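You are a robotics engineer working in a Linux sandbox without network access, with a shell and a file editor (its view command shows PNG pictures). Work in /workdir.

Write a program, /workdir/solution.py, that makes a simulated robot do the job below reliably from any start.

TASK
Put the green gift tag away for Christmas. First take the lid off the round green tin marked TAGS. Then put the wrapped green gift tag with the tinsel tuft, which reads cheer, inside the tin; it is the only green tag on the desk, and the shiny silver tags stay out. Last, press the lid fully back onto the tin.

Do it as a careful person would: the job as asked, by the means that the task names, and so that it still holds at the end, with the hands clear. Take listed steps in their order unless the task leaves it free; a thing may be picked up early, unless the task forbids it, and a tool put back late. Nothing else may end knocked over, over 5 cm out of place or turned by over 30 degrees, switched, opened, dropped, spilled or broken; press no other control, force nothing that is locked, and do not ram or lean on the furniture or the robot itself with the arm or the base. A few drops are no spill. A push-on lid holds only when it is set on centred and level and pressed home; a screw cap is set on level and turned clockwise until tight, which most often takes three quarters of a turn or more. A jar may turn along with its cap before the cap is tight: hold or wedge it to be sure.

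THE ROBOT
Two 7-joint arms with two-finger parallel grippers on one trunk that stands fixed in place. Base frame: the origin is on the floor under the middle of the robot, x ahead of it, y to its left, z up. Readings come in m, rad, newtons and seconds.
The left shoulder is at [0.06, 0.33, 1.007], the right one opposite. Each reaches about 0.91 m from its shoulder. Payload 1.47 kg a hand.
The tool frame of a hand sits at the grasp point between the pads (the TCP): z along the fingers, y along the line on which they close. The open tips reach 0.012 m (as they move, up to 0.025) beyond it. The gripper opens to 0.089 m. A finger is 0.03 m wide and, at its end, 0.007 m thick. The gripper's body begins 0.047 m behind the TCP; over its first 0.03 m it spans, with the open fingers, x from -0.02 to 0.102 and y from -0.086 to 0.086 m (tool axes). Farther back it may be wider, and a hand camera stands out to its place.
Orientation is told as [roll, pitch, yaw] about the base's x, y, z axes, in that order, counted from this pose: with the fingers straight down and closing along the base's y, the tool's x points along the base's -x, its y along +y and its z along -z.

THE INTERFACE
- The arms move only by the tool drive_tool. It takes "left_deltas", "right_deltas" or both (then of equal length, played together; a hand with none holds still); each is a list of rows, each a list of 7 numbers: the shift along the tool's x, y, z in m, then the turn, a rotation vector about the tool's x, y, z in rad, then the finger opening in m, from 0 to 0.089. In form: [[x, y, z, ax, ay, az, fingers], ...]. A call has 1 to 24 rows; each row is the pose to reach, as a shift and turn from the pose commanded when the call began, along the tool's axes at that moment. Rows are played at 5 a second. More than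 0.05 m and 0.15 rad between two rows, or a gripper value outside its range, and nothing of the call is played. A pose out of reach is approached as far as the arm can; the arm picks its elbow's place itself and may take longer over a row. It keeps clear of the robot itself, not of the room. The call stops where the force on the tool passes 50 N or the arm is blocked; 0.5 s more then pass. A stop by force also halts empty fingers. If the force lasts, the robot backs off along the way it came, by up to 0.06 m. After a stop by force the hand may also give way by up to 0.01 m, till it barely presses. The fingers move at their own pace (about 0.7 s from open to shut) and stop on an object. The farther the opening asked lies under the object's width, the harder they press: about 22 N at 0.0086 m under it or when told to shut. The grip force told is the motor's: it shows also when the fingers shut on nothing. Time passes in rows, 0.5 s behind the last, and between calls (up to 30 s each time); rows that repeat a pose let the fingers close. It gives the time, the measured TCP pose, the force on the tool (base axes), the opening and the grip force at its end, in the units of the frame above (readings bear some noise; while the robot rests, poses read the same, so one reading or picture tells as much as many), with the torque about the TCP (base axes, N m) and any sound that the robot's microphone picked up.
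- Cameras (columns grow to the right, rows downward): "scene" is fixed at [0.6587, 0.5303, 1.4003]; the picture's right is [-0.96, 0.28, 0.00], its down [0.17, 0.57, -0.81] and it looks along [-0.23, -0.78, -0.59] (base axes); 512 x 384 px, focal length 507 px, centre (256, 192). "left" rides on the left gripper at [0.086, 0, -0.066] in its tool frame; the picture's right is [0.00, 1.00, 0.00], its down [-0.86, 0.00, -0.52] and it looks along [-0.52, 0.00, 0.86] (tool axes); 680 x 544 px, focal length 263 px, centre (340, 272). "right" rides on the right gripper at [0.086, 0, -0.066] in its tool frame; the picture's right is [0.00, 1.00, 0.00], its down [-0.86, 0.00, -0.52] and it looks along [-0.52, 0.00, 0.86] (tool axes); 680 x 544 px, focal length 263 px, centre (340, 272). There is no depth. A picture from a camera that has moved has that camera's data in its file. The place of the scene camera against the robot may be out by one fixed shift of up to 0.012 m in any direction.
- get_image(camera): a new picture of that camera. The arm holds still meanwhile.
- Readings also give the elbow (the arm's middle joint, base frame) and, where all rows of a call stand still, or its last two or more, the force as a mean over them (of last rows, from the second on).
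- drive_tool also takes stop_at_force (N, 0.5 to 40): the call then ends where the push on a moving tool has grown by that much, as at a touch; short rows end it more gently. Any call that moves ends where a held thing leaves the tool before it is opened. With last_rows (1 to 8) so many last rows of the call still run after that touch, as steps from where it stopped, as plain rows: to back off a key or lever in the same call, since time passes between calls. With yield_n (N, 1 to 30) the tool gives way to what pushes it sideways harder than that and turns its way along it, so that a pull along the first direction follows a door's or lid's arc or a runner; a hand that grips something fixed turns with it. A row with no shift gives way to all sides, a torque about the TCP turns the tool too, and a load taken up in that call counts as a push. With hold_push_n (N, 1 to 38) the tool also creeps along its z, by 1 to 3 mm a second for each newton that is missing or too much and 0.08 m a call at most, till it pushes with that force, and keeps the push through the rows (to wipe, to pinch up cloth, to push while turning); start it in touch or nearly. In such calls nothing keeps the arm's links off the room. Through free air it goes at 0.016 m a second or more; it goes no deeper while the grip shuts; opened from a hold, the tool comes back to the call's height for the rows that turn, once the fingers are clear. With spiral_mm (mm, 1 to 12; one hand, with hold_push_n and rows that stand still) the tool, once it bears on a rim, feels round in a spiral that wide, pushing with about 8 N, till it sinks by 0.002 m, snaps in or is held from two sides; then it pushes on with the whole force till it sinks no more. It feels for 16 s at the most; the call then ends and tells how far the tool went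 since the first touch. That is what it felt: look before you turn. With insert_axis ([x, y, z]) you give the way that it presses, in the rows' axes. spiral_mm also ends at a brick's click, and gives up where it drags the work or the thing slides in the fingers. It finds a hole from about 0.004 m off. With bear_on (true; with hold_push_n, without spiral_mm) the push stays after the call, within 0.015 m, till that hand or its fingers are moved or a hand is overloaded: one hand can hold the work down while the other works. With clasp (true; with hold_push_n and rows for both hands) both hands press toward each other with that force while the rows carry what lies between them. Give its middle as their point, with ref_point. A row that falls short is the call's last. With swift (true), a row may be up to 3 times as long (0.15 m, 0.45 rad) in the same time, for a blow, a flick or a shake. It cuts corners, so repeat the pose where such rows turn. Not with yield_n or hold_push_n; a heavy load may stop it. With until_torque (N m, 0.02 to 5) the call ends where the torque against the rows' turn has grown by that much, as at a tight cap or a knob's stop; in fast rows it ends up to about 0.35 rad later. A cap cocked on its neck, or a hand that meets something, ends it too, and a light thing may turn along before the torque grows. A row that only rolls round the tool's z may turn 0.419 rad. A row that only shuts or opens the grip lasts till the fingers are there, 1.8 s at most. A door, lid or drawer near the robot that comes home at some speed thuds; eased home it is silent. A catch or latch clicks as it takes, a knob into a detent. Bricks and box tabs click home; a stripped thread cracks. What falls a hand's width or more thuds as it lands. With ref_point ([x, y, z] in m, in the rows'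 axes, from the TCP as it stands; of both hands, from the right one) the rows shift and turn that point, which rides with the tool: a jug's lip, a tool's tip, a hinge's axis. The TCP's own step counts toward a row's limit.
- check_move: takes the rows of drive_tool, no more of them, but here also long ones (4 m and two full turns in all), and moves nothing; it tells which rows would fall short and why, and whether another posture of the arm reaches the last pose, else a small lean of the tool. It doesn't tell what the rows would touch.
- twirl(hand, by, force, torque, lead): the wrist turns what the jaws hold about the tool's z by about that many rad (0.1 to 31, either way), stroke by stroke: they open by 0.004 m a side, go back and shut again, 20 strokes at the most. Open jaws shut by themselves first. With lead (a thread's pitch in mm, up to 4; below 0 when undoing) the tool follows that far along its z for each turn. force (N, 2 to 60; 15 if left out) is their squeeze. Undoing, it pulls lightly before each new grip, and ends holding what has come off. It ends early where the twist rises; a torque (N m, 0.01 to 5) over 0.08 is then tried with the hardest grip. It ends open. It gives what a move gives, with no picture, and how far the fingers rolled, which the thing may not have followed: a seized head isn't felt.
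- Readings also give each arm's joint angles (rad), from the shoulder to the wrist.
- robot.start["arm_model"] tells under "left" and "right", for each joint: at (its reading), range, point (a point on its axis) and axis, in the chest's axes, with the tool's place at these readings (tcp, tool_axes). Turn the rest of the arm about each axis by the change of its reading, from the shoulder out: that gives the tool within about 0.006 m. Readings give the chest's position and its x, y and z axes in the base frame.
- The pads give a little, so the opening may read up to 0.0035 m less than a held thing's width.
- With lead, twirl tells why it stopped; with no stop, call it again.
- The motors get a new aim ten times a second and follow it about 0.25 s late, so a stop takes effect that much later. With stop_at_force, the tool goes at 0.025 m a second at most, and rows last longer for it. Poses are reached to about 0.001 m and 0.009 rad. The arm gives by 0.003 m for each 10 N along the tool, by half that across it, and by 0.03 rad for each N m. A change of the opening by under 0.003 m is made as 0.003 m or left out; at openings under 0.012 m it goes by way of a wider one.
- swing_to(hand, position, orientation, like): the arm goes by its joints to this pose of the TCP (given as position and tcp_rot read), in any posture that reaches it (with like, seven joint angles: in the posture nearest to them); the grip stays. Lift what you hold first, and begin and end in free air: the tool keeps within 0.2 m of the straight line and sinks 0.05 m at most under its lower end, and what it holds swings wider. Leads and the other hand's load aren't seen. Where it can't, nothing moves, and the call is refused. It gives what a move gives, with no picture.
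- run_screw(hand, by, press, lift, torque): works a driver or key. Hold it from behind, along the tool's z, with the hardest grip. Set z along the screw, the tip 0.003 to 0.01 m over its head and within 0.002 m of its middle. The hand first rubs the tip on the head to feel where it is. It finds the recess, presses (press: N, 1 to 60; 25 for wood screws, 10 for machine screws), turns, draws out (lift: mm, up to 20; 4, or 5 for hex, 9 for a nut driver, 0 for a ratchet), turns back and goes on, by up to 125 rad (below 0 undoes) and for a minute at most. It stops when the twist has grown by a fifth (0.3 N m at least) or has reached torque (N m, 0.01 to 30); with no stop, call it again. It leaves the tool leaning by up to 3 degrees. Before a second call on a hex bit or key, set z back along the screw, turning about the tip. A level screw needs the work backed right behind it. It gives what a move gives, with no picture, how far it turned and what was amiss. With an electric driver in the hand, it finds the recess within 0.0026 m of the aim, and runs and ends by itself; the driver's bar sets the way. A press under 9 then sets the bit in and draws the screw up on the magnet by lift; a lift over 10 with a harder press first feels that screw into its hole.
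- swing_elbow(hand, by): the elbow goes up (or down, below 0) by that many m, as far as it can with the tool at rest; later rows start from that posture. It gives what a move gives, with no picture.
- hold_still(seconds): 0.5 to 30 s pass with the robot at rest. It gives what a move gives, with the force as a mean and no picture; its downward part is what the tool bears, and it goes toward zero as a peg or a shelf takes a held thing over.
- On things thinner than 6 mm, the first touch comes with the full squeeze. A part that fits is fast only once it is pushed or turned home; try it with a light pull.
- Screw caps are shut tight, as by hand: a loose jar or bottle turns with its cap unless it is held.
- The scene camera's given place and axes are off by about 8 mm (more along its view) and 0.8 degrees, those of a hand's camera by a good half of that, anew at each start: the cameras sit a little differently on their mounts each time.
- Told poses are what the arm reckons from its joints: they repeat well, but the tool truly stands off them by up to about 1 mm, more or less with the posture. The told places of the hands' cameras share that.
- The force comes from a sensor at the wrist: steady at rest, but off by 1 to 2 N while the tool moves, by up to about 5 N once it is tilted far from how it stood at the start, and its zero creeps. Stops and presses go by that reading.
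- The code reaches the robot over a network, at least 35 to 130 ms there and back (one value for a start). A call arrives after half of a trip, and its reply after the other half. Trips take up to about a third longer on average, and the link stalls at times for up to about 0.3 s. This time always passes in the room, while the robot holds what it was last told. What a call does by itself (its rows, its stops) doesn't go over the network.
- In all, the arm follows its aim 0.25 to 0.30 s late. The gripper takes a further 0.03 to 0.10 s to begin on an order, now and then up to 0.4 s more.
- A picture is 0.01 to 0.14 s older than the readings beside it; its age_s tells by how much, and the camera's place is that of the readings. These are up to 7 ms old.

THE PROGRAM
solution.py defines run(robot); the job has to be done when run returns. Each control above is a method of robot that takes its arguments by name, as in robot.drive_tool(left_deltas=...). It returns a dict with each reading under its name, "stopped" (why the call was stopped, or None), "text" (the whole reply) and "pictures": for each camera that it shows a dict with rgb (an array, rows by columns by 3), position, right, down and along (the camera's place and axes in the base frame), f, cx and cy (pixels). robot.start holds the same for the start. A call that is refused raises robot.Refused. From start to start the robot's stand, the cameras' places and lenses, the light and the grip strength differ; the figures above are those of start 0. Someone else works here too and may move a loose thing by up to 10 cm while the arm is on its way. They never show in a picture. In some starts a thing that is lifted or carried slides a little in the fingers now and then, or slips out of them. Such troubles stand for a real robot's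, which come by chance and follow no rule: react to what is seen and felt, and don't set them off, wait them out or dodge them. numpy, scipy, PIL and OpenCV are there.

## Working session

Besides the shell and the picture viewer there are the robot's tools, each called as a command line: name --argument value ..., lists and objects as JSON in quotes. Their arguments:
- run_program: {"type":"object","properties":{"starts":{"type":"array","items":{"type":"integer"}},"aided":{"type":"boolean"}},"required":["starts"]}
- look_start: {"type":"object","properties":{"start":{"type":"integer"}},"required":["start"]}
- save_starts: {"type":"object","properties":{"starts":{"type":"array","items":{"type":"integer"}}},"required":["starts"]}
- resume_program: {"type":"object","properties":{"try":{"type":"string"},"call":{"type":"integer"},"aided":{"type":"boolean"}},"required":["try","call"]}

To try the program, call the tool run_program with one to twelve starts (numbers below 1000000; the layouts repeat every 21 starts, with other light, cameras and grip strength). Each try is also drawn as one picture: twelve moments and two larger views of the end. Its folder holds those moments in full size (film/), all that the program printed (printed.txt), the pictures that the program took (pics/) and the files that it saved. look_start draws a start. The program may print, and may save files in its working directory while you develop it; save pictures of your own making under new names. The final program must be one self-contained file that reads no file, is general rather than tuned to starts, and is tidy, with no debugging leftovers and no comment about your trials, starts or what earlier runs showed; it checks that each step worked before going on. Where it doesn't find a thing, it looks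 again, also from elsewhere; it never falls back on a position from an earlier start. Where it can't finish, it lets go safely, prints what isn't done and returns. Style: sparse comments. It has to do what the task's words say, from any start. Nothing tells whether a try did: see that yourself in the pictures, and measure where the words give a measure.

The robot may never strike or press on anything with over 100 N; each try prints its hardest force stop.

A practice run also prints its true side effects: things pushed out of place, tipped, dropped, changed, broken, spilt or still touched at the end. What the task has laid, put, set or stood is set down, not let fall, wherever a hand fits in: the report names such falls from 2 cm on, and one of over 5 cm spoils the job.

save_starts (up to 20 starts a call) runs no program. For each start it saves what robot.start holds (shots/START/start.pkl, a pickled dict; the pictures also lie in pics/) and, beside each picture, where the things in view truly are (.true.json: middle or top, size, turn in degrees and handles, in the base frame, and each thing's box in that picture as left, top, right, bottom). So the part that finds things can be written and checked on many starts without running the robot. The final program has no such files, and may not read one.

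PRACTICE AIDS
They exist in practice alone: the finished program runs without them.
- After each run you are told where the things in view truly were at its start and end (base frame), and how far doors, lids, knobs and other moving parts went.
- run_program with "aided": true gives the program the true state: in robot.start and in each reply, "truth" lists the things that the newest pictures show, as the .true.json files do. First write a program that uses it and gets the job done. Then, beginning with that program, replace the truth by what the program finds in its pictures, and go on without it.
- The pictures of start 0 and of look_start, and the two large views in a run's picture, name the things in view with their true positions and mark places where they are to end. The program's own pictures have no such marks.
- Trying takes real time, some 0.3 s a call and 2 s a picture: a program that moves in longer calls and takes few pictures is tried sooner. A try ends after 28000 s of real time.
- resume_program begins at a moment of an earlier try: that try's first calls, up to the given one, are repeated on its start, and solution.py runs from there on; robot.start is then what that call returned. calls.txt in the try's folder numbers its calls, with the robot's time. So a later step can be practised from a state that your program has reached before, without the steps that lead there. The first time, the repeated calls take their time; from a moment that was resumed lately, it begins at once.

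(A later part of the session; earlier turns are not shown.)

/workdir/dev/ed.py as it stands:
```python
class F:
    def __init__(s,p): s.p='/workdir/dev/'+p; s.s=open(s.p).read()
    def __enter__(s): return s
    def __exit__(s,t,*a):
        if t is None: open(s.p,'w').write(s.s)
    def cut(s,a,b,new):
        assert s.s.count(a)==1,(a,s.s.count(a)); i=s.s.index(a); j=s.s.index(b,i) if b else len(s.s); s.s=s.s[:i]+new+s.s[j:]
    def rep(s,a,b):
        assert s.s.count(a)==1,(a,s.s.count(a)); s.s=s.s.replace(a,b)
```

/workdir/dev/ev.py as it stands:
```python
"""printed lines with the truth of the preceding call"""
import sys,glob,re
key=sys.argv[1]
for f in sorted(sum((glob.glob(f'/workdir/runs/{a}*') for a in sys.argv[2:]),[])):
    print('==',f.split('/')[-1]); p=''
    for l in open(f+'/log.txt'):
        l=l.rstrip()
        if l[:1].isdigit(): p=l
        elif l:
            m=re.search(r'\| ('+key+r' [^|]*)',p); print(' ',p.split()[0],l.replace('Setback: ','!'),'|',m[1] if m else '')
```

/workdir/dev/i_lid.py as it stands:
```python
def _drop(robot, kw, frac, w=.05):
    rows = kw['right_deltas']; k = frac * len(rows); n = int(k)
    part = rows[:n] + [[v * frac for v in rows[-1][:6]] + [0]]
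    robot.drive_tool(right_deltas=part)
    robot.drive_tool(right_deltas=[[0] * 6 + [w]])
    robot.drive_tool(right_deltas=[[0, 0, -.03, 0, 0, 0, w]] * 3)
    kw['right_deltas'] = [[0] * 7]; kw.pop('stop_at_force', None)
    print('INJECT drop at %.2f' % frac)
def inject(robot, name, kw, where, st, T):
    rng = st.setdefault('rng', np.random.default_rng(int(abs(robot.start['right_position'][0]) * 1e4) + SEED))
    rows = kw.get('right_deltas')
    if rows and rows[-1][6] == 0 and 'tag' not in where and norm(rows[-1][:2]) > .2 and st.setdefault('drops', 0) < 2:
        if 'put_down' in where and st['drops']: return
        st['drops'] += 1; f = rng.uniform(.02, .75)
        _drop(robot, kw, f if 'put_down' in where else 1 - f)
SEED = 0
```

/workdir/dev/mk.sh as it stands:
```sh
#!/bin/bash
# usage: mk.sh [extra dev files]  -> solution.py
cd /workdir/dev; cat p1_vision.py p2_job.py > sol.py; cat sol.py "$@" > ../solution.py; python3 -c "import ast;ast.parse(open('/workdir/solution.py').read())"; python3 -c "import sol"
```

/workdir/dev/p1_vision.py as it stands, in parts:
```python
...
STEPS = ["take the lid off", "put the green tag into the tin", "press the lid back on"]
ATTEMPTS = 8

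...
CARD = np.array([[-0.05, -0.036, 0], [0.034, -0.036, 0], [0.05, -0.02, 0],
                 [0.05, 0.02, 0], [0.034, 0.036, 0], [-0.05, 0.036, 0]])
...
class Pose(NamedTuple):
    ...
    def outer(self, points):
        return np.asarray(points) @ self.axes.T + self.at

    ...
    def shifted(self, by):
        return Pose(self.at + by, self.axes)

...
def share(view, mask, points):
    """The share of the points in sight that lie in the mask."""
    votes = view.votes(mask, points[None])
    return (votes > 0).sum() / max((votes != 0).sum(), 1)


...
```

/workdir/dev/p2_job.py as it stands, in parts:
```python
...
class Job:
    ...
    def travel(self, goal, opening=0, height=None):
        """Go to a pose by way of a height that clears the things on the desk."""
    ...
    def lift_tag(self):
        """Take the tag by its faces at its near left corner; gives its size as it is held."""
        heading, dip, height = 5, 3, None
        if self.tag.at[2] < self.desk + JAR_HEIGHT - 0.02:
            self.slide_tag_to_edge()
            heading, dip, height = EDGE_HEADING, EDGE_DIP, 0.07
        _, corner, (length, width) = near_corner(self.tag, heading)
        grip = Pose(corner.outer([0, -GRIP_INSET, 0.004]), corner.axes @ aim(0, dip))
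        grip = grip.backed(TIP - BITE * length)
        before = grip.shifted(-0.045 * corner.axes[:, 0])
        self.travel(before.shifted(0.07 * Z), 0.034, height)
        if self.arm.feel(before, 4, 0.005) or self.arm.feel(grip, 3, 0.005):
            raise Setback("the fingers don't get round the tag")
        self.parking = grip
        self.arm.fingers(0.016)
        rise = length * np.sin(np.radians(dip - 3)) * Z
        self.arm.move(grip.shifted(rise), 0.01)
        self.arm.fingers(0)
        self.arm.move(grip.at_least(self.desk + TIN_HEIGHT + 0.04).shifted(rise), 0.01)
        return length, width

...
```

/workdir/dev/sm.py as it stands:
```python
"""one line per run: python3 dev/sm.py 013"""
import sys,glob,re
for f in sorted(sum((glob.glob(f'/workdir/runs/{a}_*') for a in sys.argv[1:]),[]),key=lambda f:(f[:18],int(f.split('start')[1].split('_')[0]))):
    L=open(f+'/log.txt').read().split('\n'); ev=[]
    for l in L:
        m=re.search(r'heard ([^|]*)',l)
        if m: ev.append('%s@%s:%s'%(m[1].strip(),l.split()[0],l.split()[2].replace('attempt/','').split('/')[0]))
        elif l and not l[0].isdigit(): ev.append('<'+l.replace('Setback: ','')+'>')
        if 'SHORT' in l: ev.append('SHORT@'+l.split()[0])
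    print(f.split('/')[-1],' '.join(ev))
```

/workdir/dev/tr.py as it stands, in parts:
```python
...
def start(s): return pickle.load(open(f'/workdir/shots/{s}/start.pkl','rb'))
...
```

run_program --starts '[42,43,44,45,46,47,48,49,50,51,52,53]' --aided true

```text
start 42: the program ran to its end; ended at 132 s after 90 calls; force stops 0; side effects: none; picture: runs/027_start42/film.png
truly, at the start (base frame, m): tag tin middle [0.62, -0.15, 0.801], turned -90.0 degrees; gift tag middle [0.6, 0.09, 0.833], turned -90.0 degrees; pearl beads jar middle [0.6, 0.09, 0.792], turned -90.0 degrees; lid middle [0.62, -0.15, 0.847], turned -90.0 degrees
truly, at the end (base frame, m): tag tin middle [0.62, -0.151, 0.801], turned -90.0 degrees; gift tag middle [0.645, -0.161, 0.768], turned -119.0 degrees; lid middle [0.62, -0.151, 0.847], turned -89.0 degrees
truly, parts that move: cover of the winter card turns from 0 (shut) to 170 (open) degrees: -0 at the start, -0 to -0 on the way, -0 at the end
Done.

start 43: the program ran to its end; ended at 135 s after 88 calls; force stops 0; side effects: none; picture: runs/027_start43/film.png
truly, at the start (base frame, m): tag tin middle [0.57, -0.05, 0.801], turned -90.0 degrees; gift tag middle [0.55, 0.19, 0.833], turned -90.0 degrees; lid middle [0.57, -0.05, 0.847], turned -90.0 degrees; pearl beads jar middle [0.55, 0.19, 0.792], turned -90.0 degrees
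truly, at the end (base frame, m): tag tin middle [0.57, -0.05, 0.801], turned -90.0 degrees; gift tag middle [0.594, -0.063, 0.768], turned -117.0 degrees; lid middle [0.57, -0.05, 0.847], turned -90.0 degrees; jar lid middle [0.55, 0.19, 0.822], turned -90.0 degrees; pearl beads jar middle [0.55, 0.19, 0.792], turned -90.0 degrees
truly, parts that move: cover of the winter card turns from 0 (shut) to 170 (open) degrees: -0 at the start, -0 to -0 on the way, -0 at the end
Done.

start 44: the program ran to its end; ended at 130 s after 91 calls; force stops 0; side effects: none; picture: runs/027_start44/film.png
truly, at the start (base frame, m): tag tin middle [0.62, -0.1, 0.801], turned -90.0 degrees; gift tag middle [0.6, 0.14, 0.833], turned -90.0 degrees; pearl beads jar middle [0.6, 0.14, 0.792], turned -90.0 degrees; lid middle [0.62, -0.1, 0.847], turned -90.0 degrees
truly, at the end (base frame, m): tag tin middle [0.62, -0.1, 0.801], turned -90.0 degrees; gift tag middle [0.645, -0.114, 0.768], turned -118.0 degrees; lid middle [0.62, -0.1, 0.847], turned -91.0 degrees
truly, parts that move: cover of the winter card turns from 0 (shut) to 170 (open) degrees: -0 at the start, -0 to -0 on the way, -0 at the end
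Done.

start 45: the program ran to its end; ended at 129 s after 88 calls; force stops 0; side effects: none; picture: runs/027_start45/film.png
truly, at the start (base frame, m): tag tin middle [0.62, -0.15, 0.801], turned -90.0 degrees; gift tag middle [0.6, 0.09, 0.833], turned -90.0 degrees; lid middle [0.62, -0.15, 0.847], turned -90.0 degrees; pearl beads jar middle [0.6, 0.09, 0.792], turned -90.0 degrees
truly, at the end (base frame, m): tag tin middle [0.619, -0.15, 0.801], turned -90.0 degrees; gift tag middle [0.643, -0.161, 0.768], turned -120.0 degrees; lid middle [0.619, -0.15, 0.847], turned -91.0 degrees
truly, parts that move: cover of the winter card turns from 0 (shut) to 170 (open) degrees: -0 at the start, -0 to -0 on the way, -0 at the end
Done.

start 46: the program ran to its end; ended at 133 s after 90 calls; force stops 0; side effects: none; picture: runs/027_start46/film.png
truly, at the start (base frame, m): tag tin middle [0.57, -0.05, 0.801], turned -90.0 degrees; gift tag middle [0.55, 0.19, 0.833], turned -90.0 degrees; lid middle [0.57, -0.05, 0.847], turned -90.0 degrees; pearl beads jar middle [0.55, 0.19, 0.792], turned -90.0 degrees
truly, at the end (base frame, m): tag tin middle [0.571, -0.05, 0.801], turned -90.0 degrees; gift tag middle [0.595, -0.061, 0.768], turned -120.0 degrees; lid middle [0.571, -0.05, 0.847], turned -90.0 degrees; jar lid middle [0.55, 0.19, 0.822], turned -90.0 degrees; pearl beads jar middle [0.55, 0.19, 0.792], turned -90.0 degrees
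truly, parts that move: cover of the winter card turns from 0 (shut) to 170 (open) degrees: -0 at the start, -0 to -0 on the way, -0 at the end
Done.

start 47: the program ran to its end; ended at 129 s after 90 calls; force stops 0; side effects: none; picture: runs/027_start47/film.png
truly, at the start (base frame, m): tag tin middle [0.62, -0.1, 0.801], turned -90.0 degrees; gift tag middle [0.6, 0.14, 0.833], turned -90.0 degrees; lid middle [0.62, -0.1, 0.847], turned -90.0 degrees; pearl beads jar middle [0.6, 0.14, 0.792], turned -90.0 degrees
truly, at the end (base frame, m): tag tin middle [0.621, -0.101, 0.801], turned -90.0 degrees; gift tag middle [0.645, -0.11, 0.768], turned -116.0 degrees; lid middle [0.621, -0.101, 0.847], turned -95.0 degrees; jar lid middle [0.6, 0.14, 0.822], turned -90.0 degrees
truly, parts that move: cover of the winter card turns from 0 (shut) to 170 (open) degrees: -0 at the start, -0 to -0 on the way, -0 at the end
Done.

start 48: the program ran to its end; ended at 129 s after 89 calls; force stops 0; side effects: none; picture: runs/027_start48/film.png
truly, at the start (base frame, m): tag tin middle [0.62, -0.15, 0.801], turned -90.0 degrees; gift tag middle [0.6, 0.09, 0.833], turned -90.0 degrees; lid middle [0.62, -0.15, 0.847], turned -90.0 degrees; pearl beads jar middle [0.6, 0.09, 0.792], turned -90.0 degrees
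truly, at the end (base frame, m): tag tin middle [0.62, -0.15, 0.801], turned -90.0 degrees; gift tag middle [0.644, -0.162, 0.768], turned -120.0 degrees; lid middle [0.62, -0.15, 0.846], turned -90.0 degrees
truly, parts that move: cover of the winter card turns from 0 (shut) to 170 (open) degrees: -0 at the start, -0 to -0 on the way, -0 at the end
Done.

start 49: the program ran to its end; ended at 173 s after 127 calls; force stops 0; side effects: none; picture: runs/027_start49/film.png
truly, at the start (base frame, m): tag tin middle [0.57, -0.05, 0.801], turned -90.0 degrees; gift tag middle [0.55, 0.19, 0.833], turned -90.0 degrees; lid middle [0.57, -0.05, 0.847], turned -90.0 degrees; pearl beads jar middle [0.55, 0.19, 0.792], turned -90.0 degrees
truly, at the end (base frame, m): tag tin middle [0.57, -0.049, 0.801], turned -90.0 degrees; gift tag middle [0.594, -0.062, 0.768], turned -120.0 degrees; lid middle [0.57, -0.049, 0.847], turned -90.0 degrees; jar lid middle [0.55, 0.19, 0.822], turned -90.0 degrees; pearl beads jar middle [0.55, 0.19, 0.792], turned -90.0 degrees
truly, parts that move: cover of the winter card turns from 0 (shut) to 170 (open) degrees: -0 at the start, -0 to -0 on the way, -0 at the end
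Done.

start 50: the program ran to its end; ended at 139 s after 88 calls; force stops 0; side effects: none; picture: runs/027_start50/film.png
truly, at the start (base frame, m): tag tin middle [0.62, -0.1, 0.801], turned -90.0 degrees; gift tag middle [0.6, 0.14, 0.833], turned -90.0 degrees; pearl beads jar middle [0.6, 0.14, 0.792], turned -90.0 degrees; lid middle [0.62, -0.1, 0.847], turned -90.0 degrees
truly, at the end (base frame, m): tag tin middle [0.62, -0.1, 0.801], turned -90.0 degrees; gift tag middle [0.644, -0.11, 0.768], turned -116.0 degrees; lid middle [0.62, -0.1, 0.847], turned -90.0 degrees
truly, parts that move: cover of the winter card turns from 0 (shut) to 170 (open) degrees: -0 at the start, -0 to -0 on the way, -0 at the end
Done.

start 51: the program ran to its end; ended at 157 s after 109 calls; force stops 0; side effects: none; picture: runs/027_start51/film.png
truly, at the start (base frame, m): tag tin middle [0.62, -0.15, 0.801], turned -90.0 degrees; gift tag middle [0.6, 0.09, 0.833], turned -90.0 degrees; lid middle [0.62, -0.15, 0.847], turned -90.0 degrees; pearl beads jar middle [0.6, 0.09, 0.792], turned -90.0 degrees
truly, at the end (base frame, m): tag tin middle [0.622, -0.151, 0.801], turned -90.0 degrees; gift tag middle [0.646, -0.162, 0.768], turned -116.0 degrees; lid middle [0.622, -0.151, 0.847], turned -91.0 degrees
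truly, parts that move: cover of the winter card turns from 0 (shut) to 170 (open) degrees: -0 at the start, -0 to -0 on the way, -0 at the end
Done.

start 52: the program ran to its end; ended at 128 s after 88 calls; force stops 0; side effects: none; picture: runs/027_start52/film.png
truly, at the start (base frame, m): tag tin middle [0.57, -0.05, 0.801], turned -90.0 degrees; gift tag middle [0.55, 0.19, 0.833], turned -90.0 degrees; lid middle [0.57, -0.05, 0.847], turned -90.0 degrees; pearl beads jar middle [0.55, 0.19, 0.792], turned -90.0 degrees
truly, at the end (base frame, m): tag tin middle [0.568, -0.051, 0.801], turned -90.0 degrees; gift tag middle [0.593, -0.06, 0.768], turned -119.0 degrees; lid middle [0.568, -0.051, 0.847], turned -90.0 degrees; jar lid middle [0.55, 0.19, 0.822], turned -90.0 degrees; pearl beads jar middle [0.55, 0.19, 0.792], turned -90.0 degrees
truly, parts that move: cover of the winter card turns from 0 (shut) to 170 (open) degrees: -0 at the start, -0 to -0 on the way, -0 at the end
Done.

start 53: the program ran to its end; ended at 159 s after 108 calls; force stops 0; side effects: none; picture: runs/027_start53/film.png
truly, at the start (base frame, m): tag tin middle [0.62, -0.1, 0.801], turned -90.0 degrees; gift tag middle [0.6, 0.14, 0.833], turned -90.0 degrees; lid middle [0.62, -0.1, 0.847], turned -90.0 degrees; pearl beads jar middle [0.6, 0.14, 0.792], turned -90.0 degrees
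truly, at the end (base frame, m): tag tin middle [0.62, -0.1, 0.801], turned -90.0 degrees; gift tag middle [0.644, -0.11, 0.768], turned -116.0 degrees; lid middle [0.62, -0.1, 0.847], turned -90.0 degrees
truly, parts that move: cover of the winter card turns from 0 (shut) to 170 (open) degrees: -0 at the start, -0 to -0 on the way, -0 at the end
Done.
```

```bash
cd /workdir/dev && python3 sm.py 027 | cut -c1-260
```

```text
027_start42 pop@18:open_tin snap@72:seat_lid <Done.>
027_start43 pop@18:open_tin snap@69:seat_lid <Done.>
027_start44 pop@18:open_tin snap@72:seat_lid <Done.>
027_start45 pop@18:open_tin snap@70:seat_lid <Done.>
027_start46 pop@17:open_tin snap@71:seat_lid <Done.>
027_start47 pop@18:open_tin snap@71:seat_lid <Done.>
027_start48 pop@18:open_tin snap@70:seat_lid pop@71:seat_lid snap@72:seat_lid <Done.>
027_start49 pop@18:open_tin <the fingers are empty.> <the fingers are empty.> snap@108:seat_lid <Done.>
027_start50 pop@18:open_tin snap@70:seat_lid <Done.>
027_start51 pop@17:open_tin thud@65:seat_lid <the fingers are empty.> snap@89:seat_lid <Done.>
027_start52 pop@18:open_tin snap@70:seat_lid <Done.>
027_start53 pop@18:open_tin <the fingers are empty.> snap@90:seat_lid <Done.>
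```

```bash
cd /workdir/runs && for f in 027_start49 027_start51 027_start53; do grep -B1 -A1 'fingers are empty' $f/log.txt | grep -v '^--' | grep -v Setback | sed 's/attempt\///; s/| q[^|]*//; s/STOP .\{40\}/STOP/; s/| tin[^|]*//' | cut -c1-190; echo; done
```

```text
64 93s seat_lid/travel/move | 529.2 -297.9 895.1 | -0 -0 -90 | w0.0 F[-0.3, 0.0, -0.6] STOP | lid 527 -299 776 y-90 t0 | tag 594 -63 768 y-120 t0
65 96s let_go/feel | 528.5 -297.7 934.8 | -0 -0 -90 | w40.0 F[-0.2, -0.2, 0.1]  | lid 527 -299 776 y-90 t0 | tag 594 -63 768 y-120 t0
82 115s seat_lid/lift_lid/move | 527.1 -296.2 828.2 | 0 0 -90 | w0.0 F[0.1, -0.3, 0.0] STOP | lid 526 -298 776 y-90 t0 | tag 594 -63 768 y-120 t0
83 118s let_go/feel | 526.6 -295.9 868.6 | 0 0 -90 | w40.0 F[-0.1, -0.3, 0.1]  | lid 526 -298 776 y-90 t0 | tag 594 -63 768 y-120 t0

65 98s seat_lid/travel/move | 581.6 -399.6 919.8 | 0 0 -90 | w0.0 F[-0.2, -0.1, 0.3] STOP heard thud | lid 582 -400 776 y-91 t0 | tag 645 -162 768 y-116 t0
66 102s let_go/feel | 581.4 -399.8 960.0 | 0 0 -90 | w40.0 F[-0.3, -0.1, 0.0]  | lid 582 -400 776 y-91 t0 | tag 645 -162 768 y-116 t0

64 98s seat_lid/lift_lid/move | 579.6 -349.1 830.2 | 0 0 -90 | w0.0 F[-0.2, -0.1, 0.0] STOP | lid 579 -350 776 y-90 t0 | tag 644 -109 768 y-116 t0
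65 101s let_go/feel | 579.4 -349.2 870.5 | 0 0 -90 | w39.9 F[0.0, 0.0, 0.0]  | lid 579 -350 776 y-90 t0 | tag 644 -109 768 y-116 t0
```

```bash
cd /workdir/dev && sed -i 's/^ATTEMPTS = 8/ATTEMPTS = 10/' p1_vision.py && sed -i 's/SEED = 0/SEED = 5/' i_lid.py && ./mk.sh wrap.py i_lid.py && cp sol.py v2_good.py
```

```text
(no output)
```

run_program --starts '[6,7,8,9,10,11,15,16]' --aided true

```text
start 6: the program ran to its end; ended at 267 s after 186 calls; force stops 0; side effects: none; picture: runs/028_start6/film.png
truly, at the start (base frame, m): tag tin middle [0.62, -0.15, 0.801], turned -90.0 degrees; gift tag middle [0.6, 0.09, 0.833], turned -90.0 degrees; lid middle [0.62, -0.15, 0.847], turned -90.0 degrees; pearl beads jar middle [0.6, 0.09, 0.792], turned -90.0 degrees
truly, at the end (base frame, m): tag tin middle [0.62, -0.15, 0.801], turned -90.0 degrees; gift tag middle [0.644, -0.162, 0.768], turned -119.0 degrees; lid middle [0.62, -0.15, 0.847], turned -94.0 degrees
truly, parts that move: cover of the winter card turns from 0 (shut) to 170 (open) degrees: -0 at the start, -0 to -0 on the way, -0 at the end; press cover plate turns from 0 (shut) to 108 (open) degrees: 0 at the start, 0 to 0 on the way, 0 at the end; press bed slides from 0 (shut) to 250 (open) mm: 0 at the start, 0 to 0 on the way, 0 at the end
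Done.

start 7: the program ran to its end; ended at 233 s after 156 calls; force stops 0; side effects: none; picture: runs/028_start7/film.png
truly, at the start (base frame, m): tag tin middle [0.57, -0.05, 0.801], turned -90.0 degrees; gift tag middle [0.55, 0.19, 0.833], turned -90.0 degrees; lid middle [0.57, -0.05, 0.847], turned -90.0 degrees; pearl beads jar middle [0.55, 0.19, 0.792], turned -90.0 degrees
truly, at the end (base frame, m): tag tin middle [0.57, -0.049, 0.801], turned -90.0 degrees; gift tag middle [0.594, -0.06, 0.768], turned -120.0 degrees; lid middle [0.57, -0.049, 0.847], turned -85.0 degrees; jar lid middle [0.55, 0.19, 0.822], turned -90.0 degrees; pearl beads jar middle [0.55, 0.19, 0.792], turned -90.0 degrees
truly, parts that move: cover of the winter card turns from 0 (shut) to 170 (open) degrees: -0 at the start, -0 to -0 on the way, -0 at the end
Done.

start 8: the program ran to its end; ended at 233 s after 156 calls; force stops 0; side effects: none; picture: runs/028_start8/film.png
truly, at the start (base frame, m): tag tin middle [0.62, -0.1, 0.801], turned -90.0 degrees; gift tag middle [0.6, 0.14, 0.833], turned -90.0 degrees; lid middle [0.62, -0.1, 0.847], turned -90.0 degrees; pearl beads jar middle [0.6, 0.14, 0.792], turned -90.0 degrees
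truly, at the end (base frame, m): tag tin middle [0.62, -0.1, 0.801], turned -90.0 degrees; gift tag middle [0.644, -0.114, 0.768], turned -120.0 degrees; lid middle [0.62, -0.1, 0.847], turned -87.0 degrees
truly, parts that move: cover of the winter card turns from 0 (shut) to 170 (open) degrees: -0 at the start, -0 to -0 on the way, -0 at the end
Done.

start 9: the program ran to its end; ended at 241 s after 162 calls; force stops 0; side effects: none; picture: runs/028_start9/film.png
truly, at the start (base frame, m): tag tin middle [0.62, -0.15, 0.801], turned -90.0 degrees; gift tag middle [0.6, 0.09, 0.833], turned -90.0 degrees; pearl beads jar middle [0.6, 0.09, 0.792], turned -90.0 degrees; lid middle [0.62, -0.15, 0.847], turned -90.0 degrees
truly, at the end (base frame, m): tag tin middle [0.62, -0.15, 0.801], turned -90.0 degrees; gift tag middle [0.644, -0.162, 0.768], turned -118.0 degrees; lid middle [0.62, -0.15, 0.847], turned -89.0 degrees
truly, parts that move: cover of the winter card turns from 0 (shut) to 170 (open) degrees: -0 at the start, -0 to -0 on the way, -0 at the end; press cover plate turns from 0 (shut) to 108 (open) degrees: 0 at the start, 0 to 0 on the way, 0 at the end; press bed slides from 0 (shut) to 250 (open) mm: 0 at the start, 0 to 0 on the way, 0 at the end; floating hinge of the press cover slides from 0 (shut) to 1 (open) mm: -0.3 at the start, -0.3 to -0.3 on the way, -0.3 at the end
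Done.

start 10: the program ran to its end; ended at 238 s after 162 calls; force stops 0; side effects: none; picture: runs/028_start10/film.png
truly, at the start (base frame, m): tag tin middle [0.57, -0.05, 0.801], turned -90.0 degrees; gift tag middle [0.55, 0.19, 0.833], turned -90.0 degrees; lid middle [0.57, -0.05, 0.847], turned -90.0 degrees; pearl beads jar middle [0.55, 0.19, 0.792], turned -90.0 degrees; paper sheet middle [0.731, 0.305, 0.761], its own corners [[0.71, 0.432, 0.759], [0.607, 0.338, 0.759], [0.752, 0.178, 0.762], [0.855, 0.272, 0.762]], 100% lying open
truly, at the end (base frame, m): tag tin middle [0.569, -0.05, 0.801], turned -90.0 degrees; gift tag middle [0.594, -0.064, 0.768], turned -118.0 degrees; lid middle [0.569, -0.05, 0.847], turned -88.0 degrees; jar lid middle [0.55, 0.19, 0.822], turned -90.0 degrees; pearl beads jar middle [0.55, 0.19, 0.792], turned -90.0 degrees
truly, parts that move: cover of the winter card turns from 0 (shut) to 170 (open) degrees: -0 at the start, -0 to -0 on the way, -0 at the end; press bed slides from 0 (shut) to 250 (open) mm: 0 at the start, 0 to 0 on the way, 0 at the end; press cover plate turns from 0 (shut) to 108 (open) degrees: 0 at the start, 0 to 0 on the way, 0 at the end
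Done.

start 11: the program ran to its end; ended at 233 s after 166 calls; force stops 0; side effects: none; picture: runs/028_start11/film.png
truly, at the start (base frame, m): tag tin middle [0.62, -0.1, 0.801], turned -90.0 degrees; gift tag middle [0.6, 0.14, 0.833], turned -90.0 degrees; lid middle [0.62, -0.1, 0.847], turned -90.0 degrees; pearl beads jar middle [0.6, 0.14, 0.792], turned -90.0 degrees
truly, at the end (base frame, m): tag tin middle [0.62, -0.1, 0.801], turned -90.0 degrees; gift tag middle [0.645, -0.113, 0.768], turned -119.0 degrees; lid middle [0.62, -0.1, 0.847], turned -90.0 degrees
truly, parts that move: cover of the winter card turns from 0 (shut) to 170 (open) degrees: -0 at the start, -0 to -0 on the way, -0 at the end; press cover plate turns from 0 (shut) to 108 (open) degrees: 0 at the start, 0 to 0 on the way, 0 at the end; press bed slides from 0 (shut) to 250 (open) mm: 0 at the start, 0 to 0 on the way, 0 at the end
Done.

start 15: the program ran to its end; ended at 230 s after 162 calls; force stops 0; side effects: none; picture: runs/028_start15/film.png
truly, at the start (base frame, m): tag tin middle [0.62, -0.1, 0.801], turned -90.0 degrees; gift tag middle [0.6, 0.14, 0.833], turned -90.0 degrees; lid middle [0.62, -0.1, 0.847], turned -90.0 degrees; pearl beads jar middle [0.6, 0.14, 0.792], turned -90.0 degrees
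truly, at the end (base frame, m): tag tin middle [0.62, -0.1, 0.801], turned -90.0 degrees; gift tag middle [0.644, -0.113, 0.768], turned -119.0 degrees; lid middle [0.62, -0.1, 0.847], turned -90.0 degrees
truly, parts that move: cover of the winter card turns from 0 (shut) to 170 (open) degrees: -0 at the start, -0 to -0 on the way, -0 at the end; press cover plate turns from 0 (shut) to 108 (open) degrees: 0 at the start, 0 to 0 on the way, 0 at the end; press bed slides from 0 (shut) to 250 (open) mm: 0 at the start, 0 to 0 on the way, 0 at the end
Done.

start 16: the program ran to its end; ended at 239 s after 167 calls; force stops 0; side effects: none; picture: runs/028_start16/film.png
truly, at the start (base frame, m): tag tin middle [0.62, -0.1, 0.801], turned -90.0 degrees; gift tag middle [0.6, 0.14, 0.833], turned -90.0 degrees; pearl beads jar middle [0.6, 0.14, 0.792], turned -90.0 degrees; lid middle [0.62, -0.1, 0.847], turned -90.0 degrees
truly, at the end (base frame, m): tag tin middle [0.62, -0.101, 0.801], turned -90.0 degrees; gift tag middle [0.644, -0.113, 0.768], turned -119.0 degrees; lid middle [0.62, -0.101, 0.847], turned -91.0 degrees
truly, parts that move: cover of the winter card turns from 0 (shut) to 170 (open) degrees: -0 at the start, -0 to -0 on the way, -0 at the end; press cover plate turns from 0 (shut) to 108 (open) degrees: 0 at the start, 0 to 0 on the way, 0 at the end; press bed slides from 0 (shut) to 250 (open) mm: 0 at the start, 0 to 0 on the way, 0 at the end; floating hinge of the press cover slides from 0 (shut) to 1 (open) mm: -0.3 at the start, -0.3 to -0.3 on the way, -0.3 at the end
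Done.
```

```bash
cd /workdir/dev && python3 ev.py lid 028 | grep -v INJECT | cut -c1-130 | awk '/^==/{n=0} {if(n++<8)print}'
```

```text
== 028_start10
  19 !the fingers are empty. | lid 548 -183 824 y-88 t30 
  84 !the fingers are empty. | lid 537 -176 826 y-87 t31 
  156 Done. | lid 569 -50 847 y-88 t0 
== 028_start11
  19 !the fingers are empty. | lid 598 -224 828 y-85 t33 
  89 !the fingers are empty. | lid 595 -277 818 y-89 t26 
  160 Done. | lid 620 -100 847 y-90 t0 
== 028_start15
  19 !the fingers are empty. | lid 597 -244 822 y-90 t29 
  85 !the fingers are empty. | lid 593 -266 820 y-88 t27 
  156 Done. | lid 620 -100 847 y-90 t0 
== 028_start16
  19 !the fingers are empty. | lid 593 -235 823 y-87 t29 
  88 !the fingers are empty. | lid 599 -228 826 y-89 t32 
  161 Done. | lid 620 -101 847 y-91 t0 
== 028_start6
  19 !the fingers are empty. | lid 597 -281 825 y-90 t31 
  87 !the fingers are empty. | lid 582 -402 776 y-92 t0 
  107 !the fingers are empty. | lid 601 -270 829 y-89 t34 
  180 Done. | lid 620 -150 847 y-94 t0 
== 028_start7
  19 !the fingers are empty. | lid 551 -174 828 y-85 t33 
  88 !the fingers are empty. | lid 563 -64 857 y-86 t7 
  150 Done. | lid 570 -49 847 y-85 t0 
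== 028_start8
  19 !the fingers are empty. | lid 600 -222 828 y-85 t33 
  88 !the fingers are empty. | lid 616 -141 856 y-87 t10 
  150 Done. | lid 620 -100 847 y-87 t0 
== 028_start9
  19 !the fingers are empty. | lid 616 -178 857 y-90 t9 
  36 !the fingers are empty. | lid 581 -400 776 y-89 t0 
  84 !the fingers are empty. | lid 590 -315 820 y-88 t27 
  156 Done. | lid 620 -150 847 y-89 t0 
```

```bash
cd /workdir/dev && cat > i_move.py <<'E'
_locate = Job.locate
def _moved(self, name, finder, near):
    pose = _locate(self, name, finder, near)
    if not hasattr(self, 'k'):
        self.rng = np.random.default_rng(int(abs(self.arm.robot.start['right_position'][0]) * 1e4) + SEED); self.k = self.rng.choice(KS); self.i = 0
    self.i += 1
    if self.i == self.k:
        a = self.rng.uniform(0, 6.283); d = self.rng.uniform(.03, .1) * np.array([np.cos(a), np.sin(a), 0])
        print('MOVE', self.k, name, (-d).round(3)); pose = pose.shifted(d)
    return pose
Job.locate = _moved
SEED = 0; KS = [1, 2, 3, 3, 4, 5]
E
./mk.sh wrap.py i_move.py
```

```text
(no output)
```

run_program --starts '[0,2,3,5,7,8,10,11]' --aided true

```text
start 0: the program ran to its end; ended at 152 s after 104 calls; force stops 0; side effects: none; picture: runs/029_start0/film.png
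truly, at the start (base frame, m): tag tin middle [0.62, -0.15, 0.801], turned -90.0 degrees; gift tag middle [0.6, 0.09, 0.833], turned -90.0 degrees; jar lid middle [0.6, 0.09, 0.822], turned -90.0 degrees; pearl beads jar middle [0.6, 0.09, 0.792], turned -90.0 degrees; lid middle [0.62, -0.15, 0.847], turned -90.0 degrees
truly, at the end (base frame, m): tag tin middle [0.62, -0.15, 0.801], turned -90.0 degrees; gift tag middle [0.644, -0.164, 0.768], turned -118.0 degrees; lid middle [0.62, -0.15, 0.847], turned -90.0 degrees
truly, parts that move: cover of the winter card turns from 0 (shut) to 170 (open) degrees: -0 at the start, -0 to -0 on the way, -0 at the end
Done.

start 2: the program ran to its end; ended at 445 s after 227 calls; force stops 0; side effects: none; picture: runs/029_start2/film.png
truly, at the start (base frame, m): tag tin middle [0.62, -0.1, 0.801], turned -90.0 degrees; gift tag middle [0.6, 0.14, 0.833], turned -90.0 degrees; lid middle [0.62, -0.1, 0.847], turned -90.0 degrees; pearl beads jar middle [0.6, 0.14, 0.792], turned -90.0 degrees
truly, at the end (base frame, m): tag tin middle [0.62, -0.1, 0.801], turned -90.0 degrees; gift tag middle [0.541, 0.162, 0.813], turned -56.0 degrees; lid middle [0.58, -0.35, 0.776], turned -90.0 degrees
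truly, parts that move: cover of the winter card turns from 0 (shut) to 170 (open) degrees: -0 at the start, -0 to -0 on the way, -0 at the end
Not done: put the green tag into the tin, press the lid back on.

start 3: the program ran to its end; ended at 161 s after 107 calls; force stops 0; side effects: none; picture: runs/029_start3/film.png
truly, at the start (base frame, m): tag tin middle [0.62, -0.15, 0.801], turned -90.0 degrees; gift tag middle [0.6, 0.09, 0.833], turned -90.0 degrees; lid middle [0.62, -0.15, 0.847], turned -90.0 degrees; pearl beads jar middle [0.6, 0.09, 0.792], turned -90.0 degrees
truly, at the end (base frame, m): tag tin middle [0.619, -0.151, 0.801], turned -90.0 degrees; gift tag middle [0.643, -0.161, 0.768], turned -120.0 degrees; lid middle [0.619, -0.151, 0.847], turned -90.0 degrees
truly, parts that move: cover of the winter card turns from 0 (shut) to 170 (open) degrees: -0 at the start, -0 to -0 on the way, -0 at the end
Done.

start 5: the program ran to its end; ended at 173 s after 121 calls; force stops 0; side effects: none; picture: runs/029_start5/film.png
truly, at the start (base frame, m): tag tin middle [0.62, -0.1, 0.801], turned -90.0 degrees; gift tag middle [0.6, 0.14, 0.833], turned -90.0 degrees; lid middle [0.62, -0.1, 0.847], turned -90.0 degrees; pearl beads jar middle [0.6, 0.14, 0.792], turned -90.0 degrees
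truly, at the end (base frame, m): tag tin middle [0.619, -0.1, 0.801], turned -90.0 degrees; gift tag middle [0.643, -0.114, 0.768], turned -117.0 degrees; lid middle [0.619, -0.1, 0.847], turned -90.0 degrees
truly, parts that move: cover of the winter card turns from 0 (shut) to 170 (open) degrees: -0 at the start, -0 to -0 on the way, -0 at the end
Done.

start 7: the program ran to its end; ended at 137 s after 92 calls; force stops 0; side effects: none; picture: runs/029_start7/film.png
truly, at the start (base frame, m): tag tin middle [0.57, -0.05, 0.801], turned -90.0 degrees; gift tag middle [0.55, 0.19, 0.833], turned -90.0 degrees; lid middle [0.57, -0.05, 0.847], turned -90.0 degrees; pearl beads jar middle [0.55, 0.19, 0.792], turned -90.0 degrees
truly, at the end (base frame, m): tag tin middle [0.569, -0.05, 0.801], turned -90.0 degrees; gift tag middle [0.593, -0.064, 0.768], turned -119.0 degrees; lid middle [0.569, -0.05, 0.847], turned -90.0 degrees; jar lid middle [0.55, 0.19, 0.822], turned -90.0 degrees; pearl beads jar middle [0.55, 0.19, 0.792], turned -90.0 degrees
truly, parts that move: cover of the winter card turns from 0 (shut) to 170 (open) degrees: -0 at the start, -0 to -0 on the way, -0 at the end
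Done.

start 8: the program ran to its end; ended at 327 s after 218 calls; force stops 0; side effects: none; picture: runs/029_start8/film.png
truly, at the start (base frame, m): tag tin middle [0.62, -0.1, 0.801], turned -90.0 degrees; gift tag middle [0.6, 0.14, 0.833], turned -90.0 degrees; lid middle [0.62, -0.1, 0.847], turned -90.0 degrees; pearl beads jar middle [0.6, 0.14, 0.792], turned -90.0 degrees
truly, at the end (base frame, m): tag tin middle [0.62, -0.1, 0.801], turned -90.0 degrees; gift tag middle [0.598, 0.141, 0.813], turned -91.0 degrees
truly, parts that move: cover of the winter card turns from 0 (shut) to 170 (open) degrees: -0 at the start, -0 to -0 on the way, -0 at the end
Not done: put the green tag into the tin, press the lid back on.

start 10: the program ran to its end; ended at 138 s after 92 calls; force stops 0; side effects: none; picture: runs/029_start10/film.png
truly, at the start (base frame, m): tag tin middle [0.57, -0.05, 0.801], turned -90.0 degrees; gift tag middle [0.55, 0.19, 0.833], turned -90.0 degrees; lid middle [0.57, -0.05, 0.847], turned -90.0 degrees; pearl beads jar middle [0.55, 0.19, 0.792], turned -90.0 degrees; paper sheet middle [0.731, 0.305, 0.761], its own corners [[0.71, 0.432, 0.759], [0.607, 0.338, 0.759], [0.752, 0.178, 0.762], [0.855, 0.272, 0.762]], 100% lying open
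truly, at the end (base frame, m): tag tin middle [0.57, -0.05, 0.801], turned -90.0 degrees; gift tag middle [0.594, -0.062, 0.768], turned -119.0 degrees; lid middle [0.57, -0.05, 0.847], turned -90.0 degrees; jar lid middle [0.55, 0.19, 0.822], turned -90.0 degrees; pearl beads jar middle [0.55, 0.19, 0.792], turned -90.0 degrees
truly, parts that move: cover of the winter card turns from 0 (shut) to 170 (open) degrees: -0 at the start, -0 to -0 on the way, -0 at the end
Done.

start 11: the program ran to its end; ended at 180 s after 124 calls; force stops 0; side effects: none; picture: runs/029_start11/film.png
truly, at the start (base frame, m): tag tin middle [0.62, -0.1, 0.801], turned -90.0 degrees; gift tag middle [0.6, 0.14, 0.833], turned -90.0 degrees; lid middle [0.62, -0.1, 0.847], turned -90.0 degrees; pearl beads jar middle [0.6, 0.14, 0.792], turned -90.0 degrees
truly, at the end (base frame, m): tag tin middle [0.62, -0.1, 0.801], turned -90.0 degrees; gift tag middle [0.645, -0.113, 0.768], turned -118.0 degrees; lid middle [0.62, -0.1, 0.847], turned -90.0 degrees
truly, parts that move: cover of the winter card turns from 0 (shut) to 170 (open) degrees: -0 at the start, -0 to -0 on the way, -0 at the end
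Done.
```

```bash
cd /workdir/dev && python3 ev.py tag 029 | cut -c1-130 | awk '/^==/{n=0} {if(n++<6)print}'
```

```text
== 029_start0
  55 MOVE 5 lid [ 0.068  0.022 -0.   ] | tag 644 -164 768 y-118 t0
  58 !the lid is no longer where it was. | tag 644 -164 768 y-118 t0
  104 Done. | tag 644 -164 768 y-118 t0
== 029_start10
  27 MOVE 2 open tin [-0.035 -0.015 -0.   ] | tag 550 190 833 y-90 t0
  92 Done. | tag 594 -62 768 y-119 t0
== 029_start11
  51 MOVE 4 open tin [-0.087 -0.022 -0.   ] | tag 644 -113 768 y-118 t0
  72 !the lid catches on the rim. | tag 644 -113 768 y-118 t0
  124 Done. | tag 645 -113 768 y-118 t0
== 029_start2
  30 MOVE 3 green tag [-0.046  0.08  -0.   ] | tag 600 140 833 y-90 t0
  36 !the fingers are empty. | tag 541 162 813 y-56 t76
  59 !the green tag is not in sight. | tag 541 162 813 y-56 t76
  80 !the green tag is not in sight. | tag 541 162 813 y-56 t76
  101 !the green tag is not in sight. | tag 541 162 813 y-56 t76
== 029_start3
  30 MOVE 3 green tag [ 0.051  0.084 -0.   ] | tag 600 90 833 y-90 t0
  36 !the fingers are empty. | tag 600 90 833 y-90 t0
  107 Done. | tag 643 -161 768 y-120 t0
== 029_start5
  51 MOVE 4 open tin [-0.014  0.063 -0.   ] | tag 644 -113 768 y-117 t0
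  70 !the lid catches on the rim. | tag 644 -113 768 y-117 t0
  121 Done. | tag 643 -114 768 y-117 t0
== 029_start7
  27 MOVE 2 open tin [-0.091  0.001 -0.   ] | tag 550 190 833 y-90 t0
  92 Done. | tag 593 -64 768 y-119 t0
== 029_start8
  30 MOVE 3 green tag [-0.023  0.031 -0.   ] | tag 600 140 833 y-90 t0
  36 !the fingers are empty. | tag 597 141 814 y-91 t79
  51 !a place is out of reach. | tag 598 141 813 y-91 t79
  76 !a place is out of reach. | tag 598 141 813 y-91 t79
  93 !the fingers are empty. | tag 598 141 813 y-91 t79
```

```bash
cd /workdir/dev && python3 - <<'E'
from ed import F
with F('p2_job.py') as f:
    f.rep('''        self.travel(before.shifted(0.07 * Z), 0.034, height)
''','''        self.travel(before.shifted(0.09 * Z), 0.034, height)
        view = self.arm.view()
        print('share %.2f' % share(view, view.green | view.red, self.tag.outer(0.85 * CARD))) # DEV
''')
E
cat > i_stop.py <<'E'
def inject(robot, name, kw, where, st, T):
    if 'lift_tag/feel' in where: raise KeyboardInterrupt
Job.open_tin = lambda self: None
Job.tag_is_in = lambda self: False
E
./mk.sh wrap.py i_stop.py
```

```text
(no output)
```

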